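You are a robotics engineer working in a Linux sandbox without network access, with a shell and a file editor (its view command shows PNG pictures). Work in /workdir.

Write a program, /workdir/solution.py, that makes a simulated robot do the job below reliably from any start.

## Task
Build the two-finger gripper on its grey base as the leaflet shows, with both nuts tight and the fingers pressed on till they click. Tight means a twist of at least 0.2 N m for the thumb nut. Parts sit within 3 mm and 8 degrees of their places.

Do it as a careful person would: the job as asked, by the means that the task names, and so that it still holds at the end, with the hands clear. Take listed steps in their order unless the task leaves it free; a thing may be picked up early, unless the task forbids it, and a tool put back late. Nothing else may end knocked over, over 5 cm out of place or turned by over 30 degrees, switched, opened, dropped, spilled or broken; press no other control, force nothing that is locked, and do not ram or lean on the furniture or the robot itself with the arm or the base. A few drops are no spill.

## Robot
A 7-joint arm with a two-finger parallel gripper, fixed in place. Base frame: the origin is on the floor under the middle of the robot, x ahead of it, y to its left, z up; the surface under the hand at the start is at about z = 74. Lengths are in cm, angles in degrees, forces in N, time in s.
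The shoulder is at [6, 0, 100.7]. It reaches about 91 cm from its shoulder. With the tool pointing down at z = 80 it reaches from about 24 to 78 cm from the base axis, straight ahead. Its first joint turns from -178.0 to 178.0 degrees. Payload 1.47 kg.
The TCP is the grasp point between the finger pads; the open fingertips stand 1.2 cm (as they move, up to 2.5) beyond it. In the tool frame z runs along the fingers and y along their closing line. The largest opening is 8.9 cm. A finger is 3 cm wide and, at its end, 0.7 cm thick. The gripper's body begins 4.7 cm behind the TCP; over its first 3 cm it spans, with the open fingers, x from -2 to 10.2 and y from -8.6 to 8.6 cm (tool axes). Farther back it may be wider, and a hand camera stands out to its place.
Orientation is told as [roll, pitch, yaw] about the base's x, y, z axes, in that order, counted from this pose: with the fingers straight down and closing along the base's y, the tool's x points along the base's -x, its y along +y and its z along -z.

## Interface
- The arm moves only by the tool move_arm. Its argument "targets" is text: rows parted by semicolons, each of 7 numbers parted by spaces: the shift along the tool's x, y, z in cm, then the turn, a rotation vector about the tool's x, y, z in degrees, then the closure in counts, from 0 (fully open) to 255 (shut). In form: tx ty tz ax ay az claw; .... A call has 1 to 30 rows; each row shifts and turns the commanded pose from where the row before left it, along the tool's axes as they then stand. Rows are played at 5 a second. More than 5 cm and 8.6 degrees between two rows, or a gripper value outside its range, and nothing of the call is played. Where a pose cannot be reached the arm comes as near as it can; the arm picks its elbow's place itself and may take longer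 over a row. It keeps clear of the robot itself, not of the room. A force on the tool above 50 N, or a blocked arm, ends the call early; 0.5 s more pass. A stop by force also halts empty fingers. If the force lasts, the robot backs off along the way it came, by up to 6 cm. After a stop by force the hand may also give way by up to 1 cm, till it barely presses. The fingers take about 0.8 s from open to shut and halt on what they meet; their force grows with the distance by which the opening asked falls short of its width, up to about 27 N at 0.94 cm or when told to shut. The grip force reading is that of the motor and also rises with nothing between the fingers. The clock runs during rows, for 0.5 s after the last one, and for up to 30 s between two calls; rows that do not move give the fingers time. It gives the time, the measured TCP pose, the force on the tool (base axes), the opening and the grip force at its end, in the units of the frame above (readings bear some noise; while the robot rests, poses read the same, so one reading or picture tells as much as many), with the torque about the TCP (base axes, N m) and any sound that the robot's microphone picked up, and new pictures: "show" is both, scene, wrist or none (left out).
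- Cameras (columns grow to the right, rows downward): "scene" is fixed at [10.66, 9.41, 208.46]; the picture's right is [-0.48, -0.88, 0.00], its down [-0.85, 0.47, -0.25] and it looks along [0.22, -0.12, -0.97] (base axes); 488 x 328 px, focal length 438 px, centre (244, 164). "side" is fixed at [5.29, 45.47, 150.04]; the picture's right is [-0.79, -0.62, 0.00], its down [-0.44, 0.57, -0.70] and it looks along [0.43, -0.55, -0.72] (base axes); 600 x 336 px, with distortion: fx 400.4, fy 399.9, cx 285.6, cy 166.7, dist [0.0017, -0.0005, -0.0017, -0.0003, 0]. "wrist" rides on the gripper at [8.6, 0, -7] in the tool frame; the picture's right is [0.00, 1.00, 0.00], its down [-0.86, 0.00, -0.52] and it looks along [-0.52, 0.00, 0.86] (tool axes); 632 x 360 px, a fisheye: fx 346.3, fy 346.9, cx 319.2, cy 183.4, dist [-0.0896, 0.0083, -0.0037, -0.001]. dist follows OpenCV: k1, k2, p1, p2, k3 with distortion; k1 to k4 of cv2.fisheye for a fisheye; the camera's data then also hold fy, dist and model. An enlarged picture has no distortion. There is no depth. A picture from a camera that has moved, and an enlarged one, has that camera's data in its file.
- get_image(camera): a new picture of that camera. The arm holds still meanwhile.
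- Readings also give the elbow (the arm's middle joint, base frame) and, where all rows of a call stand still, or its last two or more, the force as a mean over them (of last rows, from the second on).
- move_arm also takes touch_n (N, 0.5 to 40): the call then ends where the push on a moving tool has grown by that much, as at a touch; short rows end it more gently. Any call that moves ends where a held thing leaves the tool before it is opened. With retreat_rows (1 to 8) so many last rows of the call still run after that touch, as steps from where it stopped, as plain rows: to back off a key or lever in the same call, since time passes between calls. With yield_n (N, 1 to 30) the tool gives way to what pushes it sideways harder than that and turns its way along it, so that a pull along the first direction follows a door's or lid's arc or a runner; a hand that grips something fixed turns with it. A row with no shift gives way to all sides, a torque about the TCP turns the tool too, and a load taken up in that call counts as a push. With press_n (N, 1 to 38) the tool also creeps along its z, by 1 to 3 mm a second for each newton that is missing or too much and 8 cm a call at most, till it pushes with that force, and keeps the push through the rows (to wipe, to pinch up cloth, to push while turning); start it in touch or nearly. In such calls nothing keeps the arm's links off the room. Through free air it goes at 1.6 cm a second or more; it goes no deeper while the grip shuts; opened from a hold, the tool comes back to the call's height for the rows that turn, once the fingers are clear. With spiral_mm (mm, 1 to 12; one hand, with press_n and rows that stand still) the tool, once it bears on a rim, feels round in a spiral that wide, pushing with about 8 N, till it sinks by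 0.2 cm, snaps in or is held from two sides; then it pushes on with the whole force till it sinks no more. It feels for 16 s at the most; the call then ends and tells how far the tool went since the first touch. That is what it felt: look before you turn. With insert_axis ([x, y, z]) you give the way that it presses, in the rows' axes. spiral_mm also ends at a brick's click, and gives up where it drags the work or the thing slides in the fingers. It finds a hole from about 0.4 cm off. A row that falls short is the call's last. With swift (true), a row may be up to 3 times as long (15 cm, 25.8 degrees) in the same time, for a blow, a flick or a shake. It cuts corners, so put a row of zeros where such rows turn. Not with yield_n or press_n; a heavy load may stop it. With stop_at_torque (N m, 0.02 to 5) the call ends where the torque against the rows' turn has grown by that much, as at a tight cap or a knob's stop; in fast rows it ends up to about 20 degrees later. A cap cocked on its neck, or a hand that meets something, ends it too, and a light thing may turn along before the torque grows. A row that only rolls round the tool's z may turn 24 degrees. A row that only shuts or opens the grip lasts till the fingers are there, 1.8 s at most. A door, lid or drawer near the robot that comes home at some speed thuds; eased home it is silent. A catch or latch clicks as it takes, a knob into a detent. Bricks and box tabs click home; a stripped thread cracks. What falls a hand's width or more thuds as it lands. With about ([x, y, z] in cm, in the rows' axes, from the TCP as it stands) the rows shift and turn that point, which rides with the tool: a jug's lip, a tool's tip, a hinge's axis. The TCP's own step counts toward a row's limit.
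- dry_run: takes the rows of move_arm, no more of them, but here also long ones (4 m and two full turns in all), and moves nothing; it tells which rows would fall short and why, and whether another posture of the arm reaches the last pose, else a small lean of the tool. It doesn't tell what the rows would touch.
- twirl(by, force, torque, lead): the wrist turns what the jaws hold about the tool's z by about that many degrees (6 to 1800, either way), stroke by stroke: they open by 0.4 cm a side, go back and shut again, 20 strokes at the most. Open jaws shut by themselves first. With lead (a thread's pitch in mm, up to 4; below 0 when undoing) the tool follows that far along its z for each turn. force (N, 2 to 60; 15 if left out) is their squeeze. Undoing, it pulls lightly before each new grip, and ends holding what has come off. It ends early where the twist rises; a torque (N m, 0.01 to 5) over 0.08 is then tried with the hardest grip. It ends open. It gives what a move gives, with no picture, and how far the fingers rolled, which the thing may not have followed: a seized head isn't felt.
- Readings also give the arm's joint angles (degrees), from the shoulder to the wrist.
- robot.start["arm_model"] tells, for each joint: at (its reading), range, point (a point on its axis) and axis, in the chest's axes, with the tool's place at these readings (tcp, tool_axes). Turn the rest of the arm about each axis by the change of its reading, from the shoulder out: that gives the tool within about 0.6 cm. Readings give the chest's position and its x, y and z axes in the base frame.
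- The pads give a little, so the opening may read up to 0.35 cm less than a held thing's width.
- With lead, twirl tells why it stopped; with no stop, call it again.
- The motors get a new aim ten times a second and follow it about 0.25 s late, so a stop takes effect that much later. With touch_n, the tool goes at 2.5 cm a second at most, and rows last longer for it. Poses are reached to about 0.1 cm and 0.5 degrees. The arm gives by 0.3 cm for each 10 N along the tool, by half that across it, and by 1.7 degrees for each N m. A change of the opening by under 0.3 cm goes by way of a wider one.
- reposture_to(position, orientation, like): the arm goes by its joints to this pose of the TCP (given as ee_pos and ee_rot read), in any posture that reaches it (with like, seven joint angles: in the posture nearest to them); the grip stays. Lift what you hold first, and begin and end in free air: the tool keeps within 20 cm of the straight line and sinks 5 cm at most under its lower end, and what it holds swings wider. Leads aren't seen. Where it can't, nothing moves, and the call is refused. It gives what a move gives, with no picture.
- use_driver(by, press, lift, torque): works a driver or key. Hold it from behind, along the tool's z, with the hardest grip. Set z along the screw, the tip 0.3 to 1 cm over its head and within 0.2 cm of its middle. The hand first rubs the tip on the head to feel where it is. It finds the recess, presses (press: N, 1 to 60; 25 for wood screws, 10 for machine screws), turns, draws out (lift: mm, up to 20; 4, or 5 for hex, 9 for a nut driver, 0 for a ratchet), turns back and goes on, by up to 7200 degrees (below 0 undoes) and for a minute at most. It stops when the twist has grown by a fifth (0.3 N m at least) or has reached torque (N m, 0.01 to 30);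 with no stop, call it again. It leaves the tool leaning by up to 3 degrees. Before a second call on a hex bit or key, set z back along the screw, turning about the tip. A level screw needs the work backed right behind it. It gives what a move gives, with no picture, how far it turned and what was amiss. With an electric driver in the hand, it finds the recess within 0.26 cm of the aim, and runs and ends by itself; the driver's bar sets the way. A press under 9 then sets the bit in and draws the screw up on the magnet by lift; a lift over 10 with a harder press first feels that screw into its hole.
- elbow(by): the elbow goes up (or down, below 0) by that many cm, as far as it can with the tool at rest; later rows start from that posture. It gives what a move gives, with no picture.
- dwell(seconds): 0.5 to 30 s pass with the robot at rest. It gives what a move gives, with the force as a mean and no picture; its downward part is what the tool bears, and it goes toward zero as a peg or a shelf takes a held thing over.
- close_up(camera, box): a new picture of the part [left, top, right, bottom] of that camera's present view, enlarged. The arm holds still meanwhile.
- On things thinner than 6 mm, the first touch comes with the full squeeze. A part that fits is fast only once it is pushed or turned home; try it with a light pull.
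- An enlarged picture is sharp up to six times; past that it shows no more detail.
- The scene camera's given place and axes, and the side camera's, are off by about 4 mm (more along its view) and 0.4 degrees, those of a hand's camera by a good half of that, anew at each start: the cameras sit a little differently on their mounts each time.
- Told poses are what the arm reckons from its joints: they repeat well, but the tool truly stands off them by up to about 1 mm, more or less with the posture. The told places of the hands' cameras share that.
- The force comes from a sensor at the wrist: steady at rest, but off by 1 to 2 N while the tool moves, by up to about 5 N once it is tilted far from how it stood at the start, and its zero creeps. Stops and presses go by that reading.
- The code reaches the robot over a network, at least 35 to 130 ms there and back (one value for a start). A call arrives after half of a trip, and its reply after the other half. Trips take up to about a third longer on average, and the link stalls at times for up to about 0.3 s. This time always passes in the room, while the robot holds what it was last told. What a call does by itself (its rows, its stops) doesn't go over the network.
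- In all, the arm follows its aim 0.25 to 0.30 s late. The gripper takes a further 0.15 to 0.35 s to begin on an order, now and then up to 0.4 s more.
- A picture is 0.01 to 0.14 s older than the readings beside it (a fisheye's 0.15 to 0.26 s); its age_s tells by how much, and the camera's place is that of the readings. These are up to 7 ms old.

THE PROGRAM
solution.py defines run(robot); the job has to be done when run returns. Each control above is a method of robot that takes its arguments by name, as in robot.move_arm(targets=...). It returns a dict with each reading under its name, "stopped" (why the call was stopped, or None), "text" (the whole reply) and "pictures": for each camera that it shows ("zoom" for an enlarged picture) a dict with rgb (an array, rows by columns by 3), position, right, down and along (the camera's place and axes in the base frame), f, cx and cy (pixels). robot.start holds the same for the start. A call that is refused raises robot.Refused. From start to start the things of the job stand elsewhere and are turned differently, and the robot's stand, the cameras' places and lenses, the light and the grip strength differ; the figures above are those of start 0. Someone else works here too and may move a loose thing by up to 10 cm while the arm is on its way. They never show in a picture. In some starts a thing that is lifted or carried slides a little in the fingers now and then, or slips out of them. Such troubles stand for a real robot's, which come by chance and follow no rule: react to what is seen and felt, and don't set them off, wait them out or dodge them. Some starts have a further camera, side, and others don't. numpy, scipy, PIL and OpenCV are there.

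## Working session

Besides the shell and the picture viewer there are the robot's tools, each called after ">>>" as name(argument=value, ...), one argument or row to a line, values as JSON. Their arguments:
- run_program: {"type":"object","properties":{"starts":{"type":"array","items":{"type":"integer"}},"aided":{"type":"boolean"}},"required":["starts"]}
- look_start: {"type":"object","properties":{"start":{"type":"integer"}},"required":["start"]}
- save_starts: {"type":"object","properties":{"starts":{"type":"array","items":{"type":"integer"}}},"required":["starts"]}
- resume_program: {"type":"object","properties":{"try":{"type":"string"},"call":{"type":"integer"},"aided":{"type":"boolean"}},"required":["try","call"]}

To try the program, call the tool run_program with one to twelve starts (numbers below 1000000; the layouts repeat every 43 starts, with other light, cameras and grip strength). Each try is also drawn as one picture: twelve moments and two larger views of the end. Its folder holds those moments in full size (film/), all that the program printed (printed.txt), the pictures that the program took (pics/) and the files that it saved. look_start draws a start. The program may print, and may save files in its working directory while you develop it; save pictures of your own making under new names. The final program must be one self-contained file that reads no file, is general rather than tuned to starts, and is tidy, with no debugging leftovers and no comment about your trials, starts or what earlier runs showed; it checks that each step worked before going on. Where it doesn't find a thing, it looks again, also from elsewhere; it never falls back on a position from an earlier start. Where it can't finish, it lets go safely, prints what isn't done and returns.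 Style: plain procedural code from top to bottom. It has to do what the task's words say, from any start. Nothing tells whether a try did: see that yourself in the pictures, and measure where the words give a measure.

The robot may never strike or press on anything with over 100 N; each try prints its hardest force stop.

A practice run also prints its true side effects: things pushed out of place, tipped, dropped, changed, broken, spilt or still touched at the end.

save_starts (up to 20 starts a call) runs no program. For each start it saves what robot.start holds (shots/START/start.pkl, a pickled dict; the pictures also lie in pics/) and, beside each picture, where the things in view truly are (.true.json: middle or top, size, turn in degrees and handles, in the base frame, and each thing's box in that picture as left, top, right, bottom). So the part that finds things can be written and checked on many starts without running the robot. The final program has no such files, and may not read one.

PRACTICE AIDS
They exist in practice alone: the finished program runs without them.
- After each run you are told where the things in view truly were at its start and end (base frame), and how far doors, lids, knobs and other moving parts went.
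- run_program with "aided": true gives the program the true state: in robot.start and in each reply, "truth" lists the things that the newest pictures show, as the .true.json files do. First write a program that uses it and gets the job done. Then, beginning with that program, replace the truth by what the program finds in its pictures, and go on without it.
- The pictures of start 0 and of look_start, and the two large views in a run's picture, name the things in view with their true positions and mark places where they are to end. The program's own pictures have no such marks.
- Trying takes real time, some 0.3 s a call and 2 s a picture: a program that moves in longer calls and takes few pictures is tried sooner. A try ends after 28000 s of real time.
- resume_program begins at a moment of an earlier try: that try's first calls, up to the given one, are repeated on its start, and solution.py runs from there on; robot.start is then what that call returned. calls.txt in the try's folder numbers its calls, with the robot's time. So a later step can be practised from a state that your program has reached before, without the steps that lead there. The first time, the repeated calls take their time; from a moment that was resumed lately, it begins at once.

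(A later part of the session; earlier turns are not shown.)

```bash
cd /workdir && cat src/20_arm.py src/30_vision.py src/35_search.py
```

```text
# ---------------------------------------------------------------- moving the arm

def note(reply):
    rotation = Rotation.from_euler("xyz", reply["ee_rot"], degrees=True).as_matrix() @ DOWN
    state.update(tool=pose(reply["ee_pos"], rotation), joints=reply["joint angles"], width=reply["width"],
                 force=np.array(reply.get("mean force", reply["wrist_force"])))
    return reply


def facing(yaw, pitch=0.0, roll=0.0):
    """The tool's axes: pitch leans the fingers to the camera's side, roll to the side of its y."""
    return turn(z=yaw) @ DOWN @ turn(y=pitch) @ turn(x=-roll)


def bearing(point):
    return np.degrees(np.arctan2(point[1] - SHOULDER[1], point[0] - SHOULDER[0]))


def wrist_place(T):
    return T[:3, 3] - HAND_LENGTH * T[:3, 2]


def wrist_roll(T):
    """About what the last joint reads at the tool pose T, with the elbow up."""
    return wrap(bearing(wrist_place(T)) + 180 - yaw_of(T[:3, :3] @ DOWN))


def stretch(T):
    """The distance from shoulder to wrist that the tool pose T calls for."""
    v = wrist_place(T) - SHOULDER
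    along = v @ T[:3, 2]
    return np.hypot(along, norm(v - along * T[:3, 2]) - WRIST_OFFSET)


def fingertips(width):
    """How far beyond the TCP the fingers end at this opening."""
    return np.sqrt(5.5 ** 2 - (width / 2 - 0.9) ** 2) - 2.96


def hand_boxes(width):
    """The hand's boxes in the tool frame, each as its eight corners."""
    tip = np.array([0, width / 2, fingertips(width)])
    boxes = [(np.array(box) + tip) * (1, side, 1) for box in FINGER for side in (-1, 1)] + BODY
    return np.array([box_corners(box) for box in boxes])


def play(rows, **options):
    for first in range(0, len(rows), 30):
        text = "; ".join(" ".join(f"{v:.4f}" for v in row) + f" {state['claw']}" for row in rows[first:first + 30])
        reply = note(state["robot"].move_arm(targets=text, **options))
        if reply["stopped"]:
            break
    return reply


def go(goal, step=3.0, **options):
    """In a straight line to the tool pose goal. Returns the last reply."""
    start = state["aim"]
    shift, by = goal[:3, 3] - start[:3, 3], rotvec(inv(start) @ goal)
    count = int(max(1, np.ceil(norm(shift) / step), np.ceil(norm(by) / 6)))
    rows = [[*(shift / count @ start[:3, :3] @ turn(*by * i / count)), *by / count] for i in range(count)]
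    reply = play(rows + [[0] * 6] * 2, **options)
    state["aim"] = pose(state["tool"][:3, 3], goal[:3, :3]) if reply["stopped"] else goal
    return reply


def travel(goal):
    """By the joints to a tool pose in free air, elbow up. Tells whether the tool got there."""
    q = state["joints"]
    like = [bearing(wrist_place(goal)), q[1], 0, q[3], 0, q[5], wrist_roll(goal)]
    angles = Rotation.from_matrix(goal[:3, :3] @ DOWN).as_euler("xyz", degrees=True)
    try:
        note(state["robot"].reposture_to(position=goal[:3, 3].tolist(), orientation=angles.tolist(),
                                         like=[float(v) for v in like]))
    except state["robot"].Refused:
        return False
    arrived = norm(state["tool"][:3, 3] - goal[:3, 3]) < 1
    state["aim"] = goal if arrived else state["tool"]
    return arrived


def claw_for(width):
    return int(np.clip(round((OPEN - width) / 0.035), 0, 255))


def set_opening(width):
    state["claw"] = claw_for(width)
    play([[0] * 6] * 2)


# ---------------------------------------------------------------- seeing

def told_camera(picture):
    axes = np.c_[picture["right"], picture["down"], picture["along"]]
    return pose(picture["position"], Rotation.from_matrix(axes).as_matrix())


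def project(view, points):
    p = apply(inv(view["camera"]), points)
    return view["f"] * p[..., :2] / np.maximum(p[..., 2:], 0.5) + view["centre"]


def pixel_values(image, pixels):
    """The image's values at the pixels, those of its border for pixels outside."""
    column = np.clip(pixels[..., 0] + 0.5, 0, image.shape[-1] - 1).astype(int)
    return image[np.clip(pixels[..., 1] + 0.5, 0, image.shape[-2] - 1).astype(int), column]


def colour_classes(rgb):
    smooth = np.log(cv2.GaussianBlur(rgb.astype(np.float32), (0, 0), 1.2) + 5)
    red, blue = smooth[..., 0] - smooth[..., 1], smooth[..., 2] - smooth[..., 1]
    nearest = np.argmin([(red - a) ** 2 + (blue - b) ** 2 for _, a, b in CHROMA], 0)
    classes = np.array([c[0] for c in CHROMA], np.uint8)[nearest]
    classes[smooth.max(2) < np.median(smooth[..., 1]) - 1.3] = BLACK
    return classes


def make_view(picture, tool, width):
    """A pinhole picture with its camera, gradients, colour classes and the part that the hand leaves clear."""
    image = cv2.GaussianBlur(np.sqrt(picture["rgb"].astype(np.float32) + 12), (0, 0), 1.0)
    gx, gy = cv2.Sobel(image, -1, 1, 0) / 8, cv2.Sobel(image, -1, 0, 1) / 8
    noise = max(float(np.median(np.sqrt((gx ** 2 + gy ** 2).sum(2) / 2))), 0.012)
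    view = dict(told=told_camera(picture), camera=told_camera(picture) @ state["correction"], f=picture["f"],
                centre=np.array([picture["cx"], picture["cy"]]) - 0.5, colour=colour_classes(picture["rgb"]),
                gx=np.int16(16 * gx / noise), gy=np.int16(16 * gy / noise))
    blocked = np.pad(np.zeros(np.array(image.shape[:2]) - 2, np.uint8), 1, constant_values=1)
    for corners in hand_boxes(width)[:-len(BODY)]:
        cv2.fillConvexPoly(blocked, cv2.convexHull(project(view, apply(tool, corners)).astype(np.int32)), 1)
    view["clear"] = cv2.dilate(blocked, np.ones((7, 7))) == 0
    return view


def shoot(point, radius):
    """An enlarged view from the wrist camera of what lies within the radius of the point."""
    lens = state["lens"]
    ray = apply(inv(state["tool"] @ state["mount"]), point)
    angle = np.arctan2(norm(ray[:2]), ray[2])
    pixel = ray[:2] / (norm(ray[:2]) + 1e-9) * lens["f"] * angle * (1 + lens["dist"][0] * angle ** 2)
    size = np.array(lens["rgb"].shape[1::-1])
    half = int(np.clip(lens["f"] * np.arctan(radius / norm(ray)), 60, size.min() / 2))
    x, y = np.clip(pixel + (lens["cx"], lens["cy"]), half, size - half).astype(int).tolist()
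    reply = state["robot"].close_up(camera="wrist", box=[x - half, y - half, x + half, y + half])
    return make_view(reply["pictures"]["zoom"], state["tool"], state["width"])


def visible_edges(shape, eye):
    """Indices of the shape's edge points that show from the eye (given in the shape's frame)."""
    to_eye = eye - shape["points"]
    face1, face2 = (to_eye * shape["n1"]).sum(1) > 0, (to_eye * shape["n2"]).sum(1) > 0
    crease = (shape["n1"] * shape["n2"]).sum(1) < 0.88
    keep = np.flatnonzero((face1 != face2) | (face1 & crease))
    return keep[~hidden(shape["points"][keep], eye, shape, np.eye(4))]


def edge_points(view, shape, T, others=()):
    """Of the shape's edges in view: pixels, normals, weights, and how a nudge moves them along the normals."""
    eye = view["camera"][:3, 3]
    keep = visible_edges(shape, apply(inv(T), eye))
    keep = keep[pixel_values(view["clear"], project(view, apply(T, shape["points"][keep])))]
    for kind, at in others:
        keep = keep[~hidden(apply(T, shape["points"][keep]), eye, SHAPES[kind], at)]
    points = apply(T, shape["points"][keep])
    pixels = project(view, points)
    by_shift = np.stack([project(view, points + d) - pixels for d in np.eye(3) * 1e-3], 2) * 1e3
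    along = np.einsum("nij,nj->ni", by_shift, shape["along"][keep] @ T[:3, :3].T)
    length = norm(along, axis=1) + 1e-9
    normals = along[:, ::-1] * (1, -1) / length[:, None]
    slopes = np.einsum("ni,nij->nj", normals, by_shift)
    slopes = np.c_[slopes, np.radians(np.cross(points - apply(T, shape["middle"]), slopes))]
    return pixels, normals, shape["share"][keep] * length * norm(points - eye, axis=1) / view["f"], slopes


def edge_profiles(view, pixels, normals, reach):
    """Along each normal, pixel by pixel: the exact offsets of the picture's edges and their strengths (0 to 1)."""
    offsets = np.arange(-reach - 1, reach + 2.0)
    along = normals[:, ::-1] * (1, -1)
    gx = gy = 0
    for side in (-1.5, 0, 1.5):
        at = ((pixels + side * along)[:, None] + offsets[:, None] * normals[:, None]).astype(np.float32)
        gx = gx + cv2.remap(view["gx"], at, None, cv2.INTER_LINEAR) / 48
        gy = gy + cv2.remap(view["gy"], at, None, cv2.INTER_LINEAR) / 48
    nx, ny = normals[:, 0, None, None], normals[:, 1, None, None]
    across, lengthwise = norm(gx * nx + gy * ny, axis=2), norm(gx * ny - gy * nx, axis=2)
    left, mid, right = across[:, :-2], across[:, 1:-1], across[:, 2:]
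    peak = (mid > left) & (mid >= right) & (mid > 1.7 * lengthwise[:, 1:-1])
    where = offsets[1:-1] + peak * 0.5 * (right - left) / np.maximum(2 * mid - left - right, 1e-6)
    return where, peak * mid ** 4 / (mid ** 4 + 3.5 ** 4)


def nearest_edges(where, strength, expected, sigma):
    votes = strength * np.exp(-0.5 * ((where - expected[:, None]) / sigma) ** 2)
    rows, best = np.arange(len(where)), votes.argmax(1)
    return where[rows, best], votes[rows, best]


def best_step(slopes, weights, strength, moved, width):
    """The step that brings most edge points onto edges, by sampling ever more narrowly."""
    reach = strength.shape[1] // 2
    distance = np.minimum(ndimage.distance_transform_edt(strength < 0.5, sampling=(99, 1)), 99)
    distance[:, [0, -1]] = 99
    rows, steps = np.arange(len(slopes)), np.zeros((1, 6))
    for narrow in (1, 0.5, 0.3, 0.18, 0.1, 0.06):
        steps = np.r_[steps, steps[random.integers(len(steps), size=700)] + random.normal(0, width * narrow, (700, 6))]
        votes = np.exp(-0.5 * (distance / max(1.2, 0.1 * reach * narrow)) ** 2)
        columns = np.clip(steps @ slopes.T + reach + 0.5, 0, 2 * reach).astype(int)
        scores = votes[rows, columns] @ weights / weights.sum() - 0.004 * ((moved + steps) ** 2).sum(1)
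        steps = steps[np.argsort(-scores)[:int(5 + 30 * narrow)]]
    return steps[0]


def fit(kind, T, views, spread, others=(), axes=np.eye(3)):
    """The pose, within about the spread (three shifts, three turns) of T, at which the views show the thing.

    Also returns the share of its edges that the views bear out there.
    """
    shape, basis, moved = SHAPES[kind], np.kron(np.eye(2), axes) * spread, np.zeros(6)
    for width in (1.0, 0.3, 0, 0):
        seen = [(view, *edge_points(view, shape, T, others)) for view in views]
        seen = [s for s in seen if len(s[1]) > 5]
        if not seen:
            return T, 0.0
        weights, slopes = np.concatenate([s[3] for s in seen]), np.concatenate([s[4] for s in seen]) @ basis
        reach = int(np.clip(3 * width * np.percentile(norm(slopes, axis=1), 80), 6, 90))
        where, strength = np.concatenate([edge_profiles(*s[:3], reach) for s in seen], 1)
        step = best_step(slopes, weights, strength, moved, width) if width else np.zeros(6)
        for sigma in (2.0, 1.5, 1.2):
            offsets, votes = nearest_edges(where, strength, slopes @ step, sigma)
            pull = slopes.T * (votes * weights * 150 / max(weights.sum(), 40))
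            step = np.linalg.solve(pull @ slopes + np.eye(6), pull @ offsets - moved)
        T, moved = nudge(T, basis @ step, apply(T, shape["middle"])), moved + step
    return T, votes @ weights / weights.sum()


def edge_distances(view, colour):
    """For eight directions: how many pixels away the nearest such edge is that borders on the colour."""
    if colour not in view:
        gx, gy = np.float32(view["gx"]), np.float32(view["gy"])
        xx, yy, xy = (gx * gx).sum(2), (gy * gy).sum(2), (gx * gy).sum(2)
        angle, size = 0.5 * np.arctan2(2 * xy, xx - yy), np.sqrt(xx + yy)
        edges = cv2.Canny(np.int16(size * np.cos(angle)), np.int16(size * np.sin(angle)), 50, 80, L2gradient=True)
        edges = (edges > 0) & (cv2.dilate(np.uint8(view["colour"] == colour), np.ones((7, 7))) > 0)
        view[colour] = np.vstack([
            cv2.distanceTransform(np.uint8(~edges | (abs(wrap(angle - k * np.pi / 8, np.pi)) > 0.4)), cv2.DIST_L2, 3)
            for k in range(8)]).clip(0, 255).astype(np.uint8)
    return view[colour]


def templates(shape, directions):
    """For each direction to the eye: 60 of the edge points that show, and the edges' directions there."""
    keys, index = np.unique(np.round(3 * directions).astype(int) @ (1, 7, 49), return_inverse=True)
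    for number, key in enumerate(keys):
        if key not in shape["templates"]:
            direction = np.round(3 * directions[np.argmax(index == number)])
            direction /= norm(direction)
            keep = visible_edges(shape, shape["middle"] + (25 + shape["radius"]) * direction)
            total = np.cumsum(shape["share"][keep] * norm(np.cross(shape["along"][keep], direction), axis=1))
            keep = keep[np.searchsorted(total, (np.arange(60) + 0.5) / 60 * total[-1])]
            shape["templates"][key] = np.float32([shape["points"][keep] - shape["middle"], shape["along"][keep]])
    return np.array([shape["templates"][key] for key in keys]), index


def template_scores(kind, rotation, middles, view, tolerance):
    """For the thing at each of the middles: the sum of its edge points' matches, and their number."""
    to_camera = inv(view["camera"])
    ahead = np.float32(apply(to_camera, middles))
    table, index = templates(SHAPES[kind], -ahead / norm(ahead, axis=1)[:, None] @ to_camera[:3, :3] @ rotation)
    table = table @ np.float32(to_camera[:3, :3] @ rotation).T
    points, along = table[index, 0] + ahead[:, None], table[index, 1]
    rays = points[..., :2] / points[..., 2:]
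    along = along[..., :2] - rays * along[..., 2:]
    height, width = view["clear"].shape
    pixels = np.clip(rays * view["f"] + np.float32(view["centre"] + 0.5), 0, (width - 1, height - 1)).astype(int)
    band = np.round(np.arctan2(-along[..., 0], along[..., 1]) * 8 / np.pi).astype(int) % 8
    clear = view["clear"][pixels[..., 1], pixels[..., 0]]
    miss = edge_distances(view, COLOUR[kind])[band * height + pixels[..., 1], pixels[..., 0]]
    miss = miss * points[..., 2] / (view["f"] * tolerance)
    return (clear / (1 + miss ** 2)).sum(1), clear.sum(1)


def plausible(kind, middles, view):
    """Whether the view has each place in sight, and whether it shows the thing's colour there, amid the table's."""
    pixels = project(view, middles)
    scale = view["f"] / norm(view["camera"][:3, 3] - middles.mean(0))
    near, round_about = int(1.6 * scale) + 1, int(2 * (SHAPES[kind]["radius"] + 1.5) * scale)
    coloured = cv2.blur(np.float32(view["colour"] == COLOUR[kind]), (near, near)) > 0.08
    amid_table = cv2.blur(np.float32(view["colour"] == TABLE), (round_about, round_about)) > 0.25
    return pixel_values(view["clear"], pixels), pixel_values(coloured & amid_table, pixels)


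def colour_share(kind, T, views):
    """How well the views' colours suit the thing: its own along its upper edges, the table's round it."""
    shape, inside, outside = SHAPES[kind], [], []
    for view in views:
        eye = view["camera"][:3, 3]
        keep = visible_edges(shape, apply(inv(T), eye))
        keep = keep[np.maximum(shape["n1"][keep] @ T[2, :3], shape["n2"][keep] @ T[2, :3]) > 0.45]
        pixels = project(view, apply(T, shape["points"][keep]))
        coloured = cv2.dilate(np.uint8(view["colour"] == COLOUR[kind]), np.ones((7, 7)))
        inside += list(pixel_values(coloured, pixels)[pixel_values(view["clear"], pixels)])
        pixels, angles = project(view, apply(T, shape["starts"])), np.arange(40) * np.pi / 20
        ways = np.c_[np.cos(angles), np.sin(angles)]
        pixels = pixels[(ways @ pixels.T).argmax(1)] + ways * (3 + 0.3 * view["f"] / norm(eye - T[:3, 3]))
        outside += list((pixel_values(view["colour"], pixels) == TABLE)[pixel_values(view["clear"], pixels)])
    return np.mean(inside) * min(1, 0.4 + np.mean(outside)) if inside and outside else 0.0


def search(kind, views, rest, centre, extent, count):
    """The likeliest poses of a thing that rests as given within the extent of the centre: (score, pose), best first."""
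    shape = SHAPES[kind]
    tolerance = 0.12 + 0.03 * shape["radius"]
    steps = np.arange(-extent, extent, 1.5 * tolerance)
    places = grid(steps, steps)
    places = places[norm(places, axis=1) < extent] + centre[:2]
    middles = np.c_[places, np.full(len(places), apply(rest, shape["middle"])[2])]
    in_sight, likely = np.swapaxes([plausible(kind, middles, view) for view in views], 0, 1)
    keep = (in_sight & likely).sum(0) > 0.5 * in_sight.sum(0)
    middles, in_sight = middles[keep], in_sight[:, keep]
    arm = norm(((shape["starts"] - shape["middle"]) @ rest[:3, :3].T)[:, :2], axis=1).max()
    period = PERIOD[kind] if tilt_of(rest) % 180 < 1 else 360
    yaws = np.linspace(0, period, int(np.radians(period) * arm / (2 * tolerance)) + 1, endpoint=False)
    hits, counts = np.zeros((2, len(middles), len(yaws)))
    for view, use in zip(views, in_sight):
        for j, yaw in enumerate(yaws if use.any() else ()):
            hit, number = template_scores(kind, turn(z=yaw) @ rest[:3, :3], middles[use], view, tolerance)
            hits[use, j] += hit
            counts[use, j] += number
    scores, found = hits / np.maximum(counts + 4, 44), []
    while len(found) < count and scores.size and scores.max() > 0.3:
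        i, j = np.unravel_index(scores.argmax(), scores.shape)
        T = pose(middles[i], turn(z=yaws[j]) @ rest[:3, :3]) @ pose(-shape["middle"])
        showing = [view for view, use in zip(views, in_sight) if use[i]]
        T, share = fit(kind, T, showing, [0.4, 0.4, 0.1, 0, 0, bool(period) * 60 * tolerance / arm])
        found.append((share * colour_share(kind, T, showing), T))
        near = norm(middles - middles[i], axis=1) < 0.35 * shape["radius"] + 0.5
        scores[np.ix_(near, abs(wrap(yaws - yaws[j], period or 360)) < 20)] = 0
    return sorted(found, key=lambda item: -item[0])
```

```bash
cd /workdir && cat src/40_finding.py src/50_planning.py
```

```text
# ---------------------------------------------------------------- finding the things

def looking_at(point, distance, rotation):
    """The tool pose with these axes at which the wrist camera looks at the point from that far."""
    return pose(point - rotation @ apply(state["mount"], (0, 0, distance)), rotation)


def look_down(point, distance, radius=40.0, aside=0.0):
    """A view of a point on the table from high up, or None where the arm doesn't get there."""
    pitch = np.clip(0.8 * (norm((point - SHOULDER)[:2]) - 30), 0, 45)
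    goal = looking_at(point, distance, facing(bearing(point) + 180 + aside, pitch))
    if stretch(goal) > LONGEST_STRETCH or not travel(goal):
        return None
    play([[0] * 6])
    return shoot(point, radius)


def find_base():
    for reach, angle in grid((52, 65, 38), (20, 50, -15, 85, -50)):
        point = apply(flat(*SHOULDER[:2], TABLE_HEIGHT, angle), (reach, 0, 0))
        view = look_down(point, 46)
        found = search("base", [view], flat(0, 0, TABLE_HEIGHT), point, 36, 4) if view else []
        if found and found[0][0] > 0.55:
            T = found[0][1]
            return T if T[:2, 1] @ T[:2, 3] > 0 else T @ flat(0, 0, 0, 180)
    raise Trouble("the grey base is nowhere to be seen")


def calibrate():
    """Views the base from several sides, for its exact place and the camera's exact seat on the hand."""
    base, marks, sightings = state["base"], SHAPES["base"]["points"][::20], []
    middle = apply(base, (0, 0, 2.5))
    for aside, pitch, distance in ((0, 30, 24), (-55, 0, 23), (-120, 5, 23), (-90, 25, 24),
                                   (0, 0, 22), (90, 25, 24), (120, 5, 23), (55, 0, 23)):
        goal = looking_at(middle, distance, facing(bearing(middle) + 180 + aside, pitch))
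        if stretch(goal) < LONGEST_STRETCH and travel(goal):
            play([[0] * 6])
            view = shoot(middle, 11)
            T, share = fit("base", base, [view], [0.3, 0.3, 0.3, 0.4, 0.4, 1])
            if share > 0.5:
                sightings.append((view, project(view, apply(T, marks))))
    if len(sightings) < 3:
        raise Trouble("the base doesn't show well enough to measure it")

    def poses(p):
        return pose(p[:3], turn(*p[3:6])), base @ flat(*p[6:])

    def errors(p):
        correction, T = poses(p)
        misses = [project(dict(view, camera=view["told"] @ correction), apply(T, marks)) - pixels
                  for view, pixels in sightings]
        return np.r_[np.ravel(misses) / np.sqrt(len(marks)), p[:6] / 0.4]

    state["correction"], state["base"] = poses(least_squares(errors, np.zeros(10), x_scale=0.1).x)


def table_level():
    return state["base"][2, 3]


def middle_of(kind, T):
    return apply(T, SHAPES[kind]["middle"])


def covers(kind, T, points, margin):
    """Which of the points lie over or under the thing."""
    corners = np.float32(apply(T, SHAPES[kind]["starts"])[:, :2])
    centre, size, angle = cv2.minAreaRect(corners)
    return (abs((points[..., :2] - centre) @ turn(z=angle)[:2, :2]) < np.array(size) / 2 + margin).all(-1)


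def upright_rests(kind):
    return [flat(0, 0, table_level() + z) for z in ((0, STAND_HEIGHT) if kind == "cover" else (0,))]


def identify(views, wanted, centre, extent):
    """Adds to the loose things those of the wanted kinds that the views show, the surest first."""
    found = [(score, kind, T) for kind in set(wanted) for rest in upright_rests(kind)
             for score, T in search(kind, views, rest, centre, extent, 3 + 3 * wanted.count(kind))]
    wanted = list(wanted)
    for score, kind, T in sorted(found, key=lambda item: -item[0]):
        taken = [("base", state["base"])] + state["loose"]
        if score > 0.4 and kind in wanted and not any(covers(*thing, middle_of(kind, T), 0.3) for thing in taken):
            wanted.remove(kind)
            state["loose"].append((kind, T))


def ground_cells():
    """The ground map's cells: rows run away from the robot, columns along the studs."""
    u, v = np.meshgrid(np.arange(-60, 60, CELL), np.arange(-40, 40, CELL))
    return apply(state["base"], np.stack([u, v, 0 * u], 2))


def map_ground(views):
    """Heights of all that isn't a part: small things count as low, large ones as rising like the leaflet."""
    cells = ground_cells()
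    bare = np.zeros(cells.shape[:2], bool)
    for view in views:
        bare |= pixel_values((view["colour"] == TABLE) & view["clear"], project(view, cells))
    front = np.argmax(bare.mean(1) > 0.1) + 8
    bare[:front] = True
    large = cv2.morphologyEx(np.uint8(~bare), cv2.MORPH_OPEN, np.ones((int(12 / CELL),) * 2))
    for kind, T in [("base", state["base"])] + state["loose"]:
        bare |= covers(kind, T, cells, 0.6 if kind != "cover" else 0) & (large == 0)
    rows = np.arange(len(bare))[:, None]
    depth = CELL * (rows - np.maximum.accumulate(np.where(large, 0, rows), 0))
    state.update(ground=np.float32(np.where(bare, 0, 1.2 + 1.75 * depth)), table=bare & (rows > front))


def survey(wanted):
    """Looks over the whole work area."""
    spots = [(-30, -13), (-30, 5), (-10, 5), (-10, -13), (10, -13), (10, 5), (30, 5), (30, -13)]
    views = [look_down(apply(state["base"], (u, v, 0)), 36) for u, v in spots]
    views = [view for view in views if view]
    identify(views, wanted, state["base"][:3, 3], 55)
    map_ground(views)


# ---------------------------------------------------------------- planning

def assembly():
    """The base and the parts on it, as (kind, pose)."""
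    return [("base", state["base"])] + [(kind, state["base"] @ T) for (kind, _), T in state["built"].items()]


def to_cells(points):
    return (apply(inv(state["base"]), points)[..., :2] + (60, 40)) / CELL


def height_map():
    """Heights over the table of everything but the part that is being fetched."""
    boxes = [apply(T, box_corners(box)) for kind, T in assembly() + state["loose"] for box in SHAPES[kind]["boxes"]]
    heights = np.zeros_like(state["ground"])
    for corners in sorted(boxes, key=lambda c: c[:, 2].max()):
        hull = cv2.convexHull(np.int32(np.round(to_cells(corners))))
        cv2.fillConvexPoly(heights, hull, float(corners[:, 2].max() - table_level()))
    return np.maximum(heights, state["ground"])


def danger_maps():
    """Pairs of a cost and the heights under which the hand incurs it, for ever wider margins."""
    heights, maps = height_map(), []
    for margin, cost in ((0.0, 200), (0.3, 100), (0.6, 20), (1.0, 6), (2.0, 2)):
        disc = cv2.getStructuringElement(cv2.MORPH_ELLIPSE, (2 * round(margin / CELL) + 1,) * 2)
        wide = cv2.dilate(heights, disc)
        maps.append((cost, table_level() + wide + margin * (wide > 0)))
    return maps


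def hand_points(width):
    lines = [np.linspace(c[0], c[-1], 4 if norm(c[-1] - c[0]) < 5 else 7).T for c in hand_boxes(width)]
    return np.vstack([np.stack(np.meshgrid(*line), 3).reshape(-1, 3) for line in lines])


def danger(maps, T, points):
    points = apply(T, points)
    cells = to_cells(points)
    hits = [(cost, np.count_nonzero(points[:, 2] < pixel_values(heights, cells))) for cost, heights in maps]
    return sum(cost * (1 + 0.02 * number) for cost, number in hits if number)


def strain(T):
    """A cost for tool poses near the limits of the arm; infinite beyond them."""
    if not 20 < stretch(T) < LONGEST_STRETCH or abs(wrist_roll(T)) > 160:
        return np.inf
    return (wrist_roll(T) / 70) ** 2 + max(0, abs(wrist_roll(T)) - 125) + max(0, stretch(T) - 62)


def above(T, by):
    """The tool pose raised, and drawn towards the shoulder if the arm is too short for that."""
    T = raised(T, by)
    while stretch(T) > LONGEST_STRETCH:
        T = pose(np.r_[SHOULDER[:2] - T[:2, 3], 0] * 0.002) @ T
    return T


def lowest(T):
    """The height of the lowest point of the fingers and of what they hold, at the tool pose T."""
    points = hand_boxes(1.8).reshape(-1, 3)
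    if state["held"]:
        kind, held = state["held"]
        points = np.r_[points, apply(held, SHAPES[kind]["starts"])]
    return apply(T, points)[:, 2].min()


def aloft(T):
    """The tool pose raised until the hand and its load clear all the parts."""
    top = max(apply(at, SHAPES[kind]["starts"])[:, 2].max() for kind, at in assembly() + state["loose"])
    return above(T, max(0.0, top + 2.0 - lowest(T)))


def seat_pose(kind, number):
    return flat(0, 0, 0, 180 * number) @ flat(*SEATS[kind][:3])


def best_seat(kind, held):
    """For a part held so: a cost, the free seat's number and the part's turn on it that suit the arm best."""
    options = []
    for number in range(COUNT[kind]):
        for yaw in range(0, 360, PERIOD[kind] or 180) if (kind, number) not in state["built"] else ():
            seat = seat_pose(kind, number) @ flat(0, 0, 0, yaw)
            T = seat @ inv(held)
            crosswise, outward = abs(T[1, 0]), T[0, 0] * np.sign(seat[0, 3])
            options.append((strain(state["base"] @ raised(T, 3)) + 8 * crosswise - outward, number, yaw))
    return min(options)


def in_hand(kind, T, tool, centre):
    """The part's pose in the tool frame once the fingers have centred it."""
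    held = inv(tool) @ T
    if not PERIOD[kind]:
        held = held @ flat(0, 0, 0, wrap(yaw_of(tool[:3, :3] @ DOWN) - yaw_of(T)))
    held[1, 3] -= apply(held, centre)[1]
    return held


def grasp_pose(point, rotation, width):
    """The tool pose at which the fingers reach down to the point's height on either side of it."""
    anchor = (-0.9 * np.clip(rotation[2, 0] / 0.25, -1, 1), 0, fingertips(width))
    T = pose(point - rotation @ anchor, rotation)
    ends = [apply(T, box)[:, 2].min() for box in hand_boxes(width)[:2]]
    return raised(T, max(point[2] - max(ends), table_level() + 0.1 - min(ends)))


def plan_grasp(kind, T):
    """The best way to take an upright part: tool pose, width, the grip's centre, and whether it suits building in."""
    maps, options = danger_maps(), []
    for x, y, z, yaws, width, most_roll, final in GRIPS[kind]:
        points = hand_points(min(OPEN, width + SPARE))
        rolls = [roll for roll in (0, -3, 3, -6, 6, -10, 10, -16, 16, -22, 22) if abs(roll) <= most_roll]
        for yaw, (pitch, roll) in [(yaw, lean) for yaw in yaws for lean in grid((0, 7, 14, 22, 30, 38), rolls)]:
            tool = grasp_pose(apply(T, (x, y, z)), facing(yaw_of(T) + yaw, pitch, roll), width)
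            direct = final and not pitch and not roll
            cost = strain(raised(tool, 2)) + 0.3 * pitch + abs(roll) + (abs(x) if kind in ("case", "cover") else 0)
            cost += best_seat(kind, in_hand(kind, T, tool, (x, y, z)))[0] if direct else 50 + 10 * (not final)
            if cost < min([np.inf] + [option[0] for option in options]):
                options.append((cost + danger(maps, tool, points), tool, width, (x, y, z), direct))
    if not options:
        raise Trouble(f"the {kind} is out of reach")
    return min(options, key=lambda option: option[0])[1:]


def free_spot(kind, near):
    """A bare place on the table, within easy reach and close to the point near."""
    room = cv2.distanceTransform(np.uint8((height_map() == 0) & state["table"]), cv2.DIST_L2, 5) * CELL
    cells = ground_cells()
    reach = norm((cells - SHOULDER)[..., :2], axis=2)
    cost = (norm((cells - near)[..., :2], axis=2) + 15 * np.maximum(0, SHAPES[kind]["radius"] + 4.5 - room)
            + 5 * np.maximum(0, abs(reach - 52) - 12))
    return cells.reshape(-1, 3)[cost.argmin()]
```

```bash
cd /workdir && cat src/60_handling.py dev/x3.py dev/hooks.py dev/lib.py dev/show.py
```

```text
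# ---------------------------------------------------------------- handling the parts

def rise():
    go(aloft(state["aim"]), step=2.0)


def fly(goal):
    """Up, and over all the parts to above the tool pose goal."""
    if lowest(state["aim"]) < lowest(aloft(state["aim"])) - 0.3:
        rise()
    check_hold()
    arrived = travel(aloft(goal))
    check_hold()
    if not arrived:
        raise Trouble("the arm doesn't get there")


def check_hold():
    if state["held"] and state["width"] < 0.5 * state["grip width"]:
        kind, state["held"] = state["held"][0], None
        raise Trouble(f"the {kind} has slipped out of the fingers")


def look_closely(kind, T):
    """The part's exact pose, seen from where the hand is; None if it isn't there."""
    middle = middle_of(kind, T)
    view = shoot(middle, SHAPES[kind]["radius"] + 2.5)
    rest = min(upright_rests(kind), key=lambda rest: abs(rest[2, 3] - T[2, 3]))
    found = search(kind, [view], rest, middle, 1.5, 4)
    return found[0][1] if found and found[0][0] > 0.45 else None


def take(kind, T):
    """Picks the part up. Tells whether it is held so that it can be built in."""
    tool, width, _, _ = plan_grasp(kind, T)
    for _ in range(2):
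        fly(tool)
        set_opening(width + SPARE)
        planned, T = tool, look_closely(kind, T)
        if T is None:
            raise Trouble(f"the {kind} is no longer where it was")
        tool, width, centre, direct = plan_grasp(kind, T)
        if norm(rotvec(inv(planned) @ tool)) < 25:
            break
    else:
        fly(tool)
    state["claw"] = claw_for(width + SPARE)
    top = apply(T, SHAPES[kind]["starts"])[:, 2].max()
    if (go(above(tool, top + 1.0 - lowest(tool)), step=1.0, touch_n=6)["stopped"]
            or go(tool, step=0.3, touch_n=5)["stopped"]):
        raise Trouble(f"the fingers meet something on the way to the {kind}")
    set_opening(0)
    if not -0.5 < state["width"] - width < 0.3 or state["width"] < 0.03:
        set_opening(width + SPARE)
        raise Trouble(f"the fingers don't close properly on the {kind}")
    state.update({"held": (kind, in_hand(kind, T, state["tool"], centre)), "grip width": state["width"]})
    return direct


def let_go(spare=0.7):
    set_opening(state["width"] + 0.3 + spare)
    kind, held = state["held"]
    state["held"] = None
    return kind, state["tool"] @ held


def put_down():
    """Stands the held part on a free spot of the table."""
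    kind, held = state["held"]
    T = state["aim"] @ held
    middle = middle_of(kind, T)
    spot = free_spot(kind, middle)
    tool = pose(spot - middle) @ state["aim"]
    tool = nudge(tool, np.array([0, 0, 0, 0, 0, bearing(spot) - bearing(middle)]), spot)
    tool = raised(tool, table_level() - lowest(tool))
    fly(tool)
    if not go(raised(tool, 1.2), step=1.0, touch_n=5)["stopped"]:
        go(raised(tool, -0.4), step=0.15, touch_n=3)
    check_hold()
    kind, T = let_go()
    state["loose"].append((kind, flat(*T[:2, 3], table_level(), yaw_of(T))))


def measure_base(view, others):
    T, share = fit("base", state["base"], [view], [0.08, 0.08, 0.06, 0, 0, 0.15], others)
    if share > 0.4:
        state["base"] = T


def measure_built(view, key, others=()):
    """Updates a built part's place from the view. Returns the share of its edges that the view bears out."""
    kind, T = key[0], state["base"] @ state["built"][key]
    others = [thing for thing in assembly() if not np.allclose(thing[1], T) or thing[0] != kind] + list(others)
    T, share = fit(kind, T, [view], [0.08, 0.08, 0.03, 0, 0, 2 * bool(PERIOD[kind])], others)
    if share > 0.4:
        state["built"][key] = inv(state["base"]) @ T
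    return share


def exact_seat(kind, number, view, others):
    """The seat in the base's frame, following the part that carries it."""
    seat, carrier = seat_pose(kind, number), SEATS[kind][4]
    if not carrier:
        return seat
    key = carrier, number % COUNT[carrier]
    measure_built(view, key, others)
    T, nominal = state["built"][key], seat_pose(*key)
    drift = flat(*T[:2, 3], nominal[2, 3], yaw_of(T)) @ inv(nominal)
    if kind == "slide":
        meshing = seat[:3, 1] * 1.2
        drift = pose((apply(drift, meshing) - meshing) * (1, 0.5, 0))
    return drift @ seat


def measure_held(view):
    """Updates the held part's pose in the fingers from the view."""
    kind, held = state["held"]
    tool, spin = state["tool"], bool(PERIOD[kind])
    T, share = fit(kind, tool @ held, [view], [0.35, 0.08, 0.35, 0.7, 5, 2 * spin], axes=tool[:3, :3])
    near, near_share = fit(kind, tool @ held, [view], [0.1, 0.06, 0.06, 0.3, 0.7, 1.5 * spin], axes=tool[:3, :3])
    if near_share > share - 0.04:
        T, share = near, near_share
    if share < 0.4:
        raise Trouble(f"the {kind} doesn't show properly in the fingers")
    state["held"] = kind, inv(tool) @ T


def line_up(number, yaw):
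    """Brings the held part exactly over its seat. Returns the tool pose at which it is seated."""
    kind = state["held"][0]
    gap = SEATS[kind][3] - SEATS[kind][2] + 0.6
    seated = state["base"] @ seat_pose(kind, number) @ flat(0, 0, 0, yaw) @ inv(state["held"][1])
    fly(seated)
    for _ in range(4):
        hover = raised(seated, gap)
        go(hover, step=1.0, touch_n=6)
        check_hold()
        view = shoot(middle_of(kind, state["tool"] @ state["held"][1]), 9)
        measure_held(view)
        load = [(kind, state["tool"] @ state["held"][1])]
        measure_base(view, assembly()[1:] + load)
        seat = exact_seat(kind, number, view, load)
        seated = state["base"] @ seat @ flat(0, 0, 0, yaw) @ inv(state["held"][1])
        change = inv(hover) @ raised(seated, gap)
        if norm(change[:3, 3]) < 0.25 and norm(rotvec(change)) < 2:
            break
    go(raised(seated, gap - 0.3), step=0.3, touch_n=5)
    return seated


def short_of(seated):
    return state["tool"][2, 3] - seated[2, 3]


def insert(seated, force):
    """Lowers the held part until it sits, feeling for the way in where it catches."""
    for _ in range(3):
        go(raised(seated, -0.3), step=0.2, touch_n=force)
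        check_hold()
        if short_of(seated) < 0.2:
            return True
        play([[0] * 6] * 2, press_n=force + 6, spiral_mm=2.5)
        state["aim"] = pose(state["tool"][:3, 3], seated[:3, :3])
        seated = pose(np.r_[state["tool"][:2, 3], seated[2, 3]], seated[:3, :3])
    return short_of(seated) < 0.2


def build_in():
    kind = state["held"][0]
    _, number, yaw = best_seat(*state["held"])
    seated = line_up(number, yaw)
    if not insert(seated, 5):
        raise Trouble(f"the {kind} doesn't go in")
    let_go()
    state["built"][kind, number] = seat_pose(kind, number)
    rise()
    view = shoot(state["base"][:3, 3] + (0, 0, 5), 10)
    measure_base(view, assembly()[1:])
    measure_built(view, (kind, number))


def fetch(kind):
    """Gets a part of this kind into the fingers, fit for building in."""
    for _ in range(3):
        thing = min((thing for thing in state["loose"] if thing[0] == kind),
                    key=lambda thing: norm(thing[1][:2, 3] - state["base"][:2, 3]))
        state["loose"] = [other for other in state["loose"] if other is not thing]
        if take(*thing):
            return
        put_down()


def run(robot):
    robot=Spy(robot); note(robot.start); w=robot.start['pictures']['wrist']
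    state.update(robot=robot,claw=0,aim=state['tool'],lens=w,mount=inv(state['tool'])@told_camera(w),correction=np.eye(4),loose=[],built={},held=None)
    state['base']=find_base()
    calibrate()
    survey([k for k in COUNT for i in range(COUNT[k])])
    for kind in list(SEATS)[:7]:
        for i in range(COUNT[kind]):
            fetch(kind); build_in()
# ---- dev hooks
import pickle,time,re
_n=[0]; _log=open('log.txt','a',buffering=1); _calls=[0]; _t=[0]
def L(*a): print(f'[{_calls[0]} t{_t[0]:.0f}]',*a,file=_log)
def P6(T): return ' '.join(f'{v:.2f}' for v in T[:3,3])+' | '+' '.join(f'{v:.1f}' for v in rotvec(T))
def dump(name='state'): pickle.dump({k:v for k,v in state.items() if k not in('robot','lens')},open(name+'.pkl','wb'))
class Spy:
    def __init__(s,r): s.r=r; s.start=r.start; s.Refused=r.Refused
    def __getattr__(s,name):
        def f(**k):
            _calls[0]+=1
            try: r=getattr(s.r,name)(**k)
            except s.r.Refused as e: L('REFUSED',name,e); raise
            _t[0]=r.get('t',_t[0])
            if name!='close_up':
                extra=[l for l in r['text'].split('\n') if l and not re.match(r'(t|ee_pos|ee_rot|wrist_force|ft_torque|width|grip_force|joint angles|elbow|chest position|chest axes|mean force|truth):',l)]
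                o={a:b for a,b in k.items() if a not in('targets','position','orientation','like')}
                loc=apply(inv(state['base']),r['ee_pos']).round(2) if 'base' in state else r['ee_pos']
                q=r['joint angles']
                L('  .',name[:4],k['targets'].count(';')+1 if 'targets' in k else '',o or '',loc,'F',r.get('mean force',r['wrist_force']),'w',r['width'],f'q3 {q[2]:.0f} q7 {q[6]:.0f}',' / '.join(extra)[:400])
            return r
        return f
_mv=make_view
def make_view(picture,tool,width):
    v=_mv(picture,tool,width); _n[0]+=1; v['n']=_n[0]
    pickle.dump(dict(picture,rgb=cv2.imencode('.png',picture['rgb'])[1],tool=tool,width=width,correction=state['correction'],tag=state.get('tag'),st={k:state.get(k) for k in('base','built','loose','held')}),open(f'v{_n[0]:03d}.pkl','wb'))
    return v
_fit=fit; _quiet=[0]; _fits=open('fits.pkl','ab',buffering=0)
def fit(kind,T,views,spread,others=(),axes=np.eye(3)):
    r=_fit(kind,T,views,spread,others,axes)
    if not _quiet[0]:
        d=(middle_of(kind,r[0])-middle_of(kind,T))@axes; a=rotvec(r[0]@inv(T))@axes
        L('   fit',kind,'v',views[0]['n'],f'{r[1]:.2f}',d.round(2),a.round(1))
        pickle.dump((views[0]['n'],kind,T,r[0],r[1],spread,others,axes),_fits)
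    return r
_search=search
def search(kind,views,rest,centre,extent,count):
    _quiet[0]+=1; r=_search(kind,views,rest,centre,extent,count); _quiet[0]-=1
    if len(views)==1 and r:
        L('   search',kind,'v',views[0]['n'],[round(float(s),2) for s,T in r[:4]],(middle_of(kind,r[0][1])-centre).round(2))
        pickle.dump((views[0]['n'],kind,r[0][1],r[0][1],r[0][0],None,(),None),_fits)
    return r
def traced(name):
    g=globals()[name]
    def f(*a,**k):
        state['tag']=name
        L(name,*[x for x in a if isinstance(x,(str,int,float))]); r=g(*a,**k)
        if name=='plan_grasp': L('   ->',P6(inv(state['base'])@r[0]@pose(rotation=DOWN)),r[1:],f'stretch {stretch(r[0]):.1f}')
        if name in('survey','build_in'): dump(f'state{_calls[0]}')
        return r
    globals()[name]=f
for _k in 'find_base calibrate survey take plan_grasp put_down line_up insert build_in'.split(): traced(_k)
_Trouble=Trouble
class Trouble(_Trouble):
    def __init__(s,m): L('TROUBLE',m); super().__init__(m)
import pickle,time,sys,glob,json,os
for _f in sorted(glob.glob('/workdir/src/*.py')): exec(compile(open(_f).read(),_f,'exec'))
SHAPES=globals().get('SHAPES') or make_shapes()
state.update(correction=np.eye(4))
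def load(n,run='005_start0'): return pickle.load(open(f'/workdir/runs/{run}/{n}.pkl','rb'))
def mont(ims,W=1600):
    rows=[];cur=[]
    for im in ims:
        if cur and sum(i.shape[1] for i in cur)+im.shape[1]>W: rows.append(cur);cur=[]
        cur.append(im)
    rows.append(cur); out=[]
    for r in rows:
        H=max(i.shape[0] for i in r); o=np.zeros((H,W,3),np.uint8); x=0
        for i in r: o[:i.shape[0],x:x+i.shape[1]]=i; x+=i.shape[1]
        out.append(o)
    return np.vstack(out)
def draw(im,view,kind,T,others=(),col=(255,0,255),k=1):
    for u in edge_points(view,SHAPES[kind],T,others)[0]:
        cv2.circle(im,tuple(np.round(((u+.5)*k-.5)*16).astype(int)),10,col,-1,cv2.LINE_AA,4)
    return im
def bgr(p,k=1,gain=1): return cv2.convertScaleAbs(cv2.resize(p['rgb'][...,::-1],None,fx=k,fy=k,interpolation=cv2.INTER_CUBIC),alpha=gain)
PAL=np.array([(60,130,60),(200,200,200),(0,190,230),(0,0,220),(220,60,0),(0,0,0)],np.uint8)
def loadv(run,n):
    d=glob.glob(f'/workdir/runs/{run}*')[0] if not os.path.isdir(str(run)) else run
    p=pickle.load(open(f'{d}/v{n:03d}.pkl','rb')); p['rgb']=cv2.imdecode(p['rgb'],1); state['correction']=p['correction']
    v=make_view(p,p['tool'],p['width']); v['rgb']=p['rgb']; v['tool']=p['tool']; v['width']=p['width']; v['tag']=p['tag']; return v
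NAMES={'gear motor':'motor','gear case':'case','brass pinion':'pinion','slotted cover':'cover','spacer tube':'spacer','guide roller':'roller','toothed slide':'slide','finger sleeve':'sleeve','thumb nut':'nut','gripper finger':'finger'}
def rundir(r): return glob.glob(f'/workdir/runs/{r}')[0]
def tagged(run,tag):
    out=[]
    for f in sorted(glob.glob(f'{rundir(run)}/v*.pkl')):
        if pickle.load(open(f,'rb'))['tag']==tag: out.append(loadv(rundir(run),int(f[-7:-4])))
    return out
# show.py run v1 v2 ... : overlays of the last fit of each kind in these views
exec(open('/workdir/dev/lib.py').read())
d=rundir(sys.argv[1]); fits=[]
with open(d+'/fits.pkl','rb') as f:
    while True:
        try: fits.append(pickle.load(f))
        except EOFError: break
ims=[]; S=int(os.environ.get('S',632))
for n in map(int,sys.argv[2:]):
    v=loadv(d,n); im=bgr(v,gain=min(2.2,115/np.median(v['rgb'][...,1]))); last={f[1]:f for f in fits if f[0]==n}
    if not os.environ.get('RAW'):
      for (k,f),col in zip(last.items(),[(255,0,255),(0,255,255),(255,255,0),(0,0,255)]*3): draw(im,v,k,f[3],f[6],col)
    cv2.putText(im,f"{n} "+' '.join(f'{k} {f[4]:.2f}' for k,f in last.items()),(5,20),0,.6,(255,255,255),1)
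    ims.append(cv2.resize(im,(S,S),interpolation=cv2.INTER_AREA))
cv2.imwrite('/tmp/a.png',mont(ims,S*min(len(ims),1900//S)))
```

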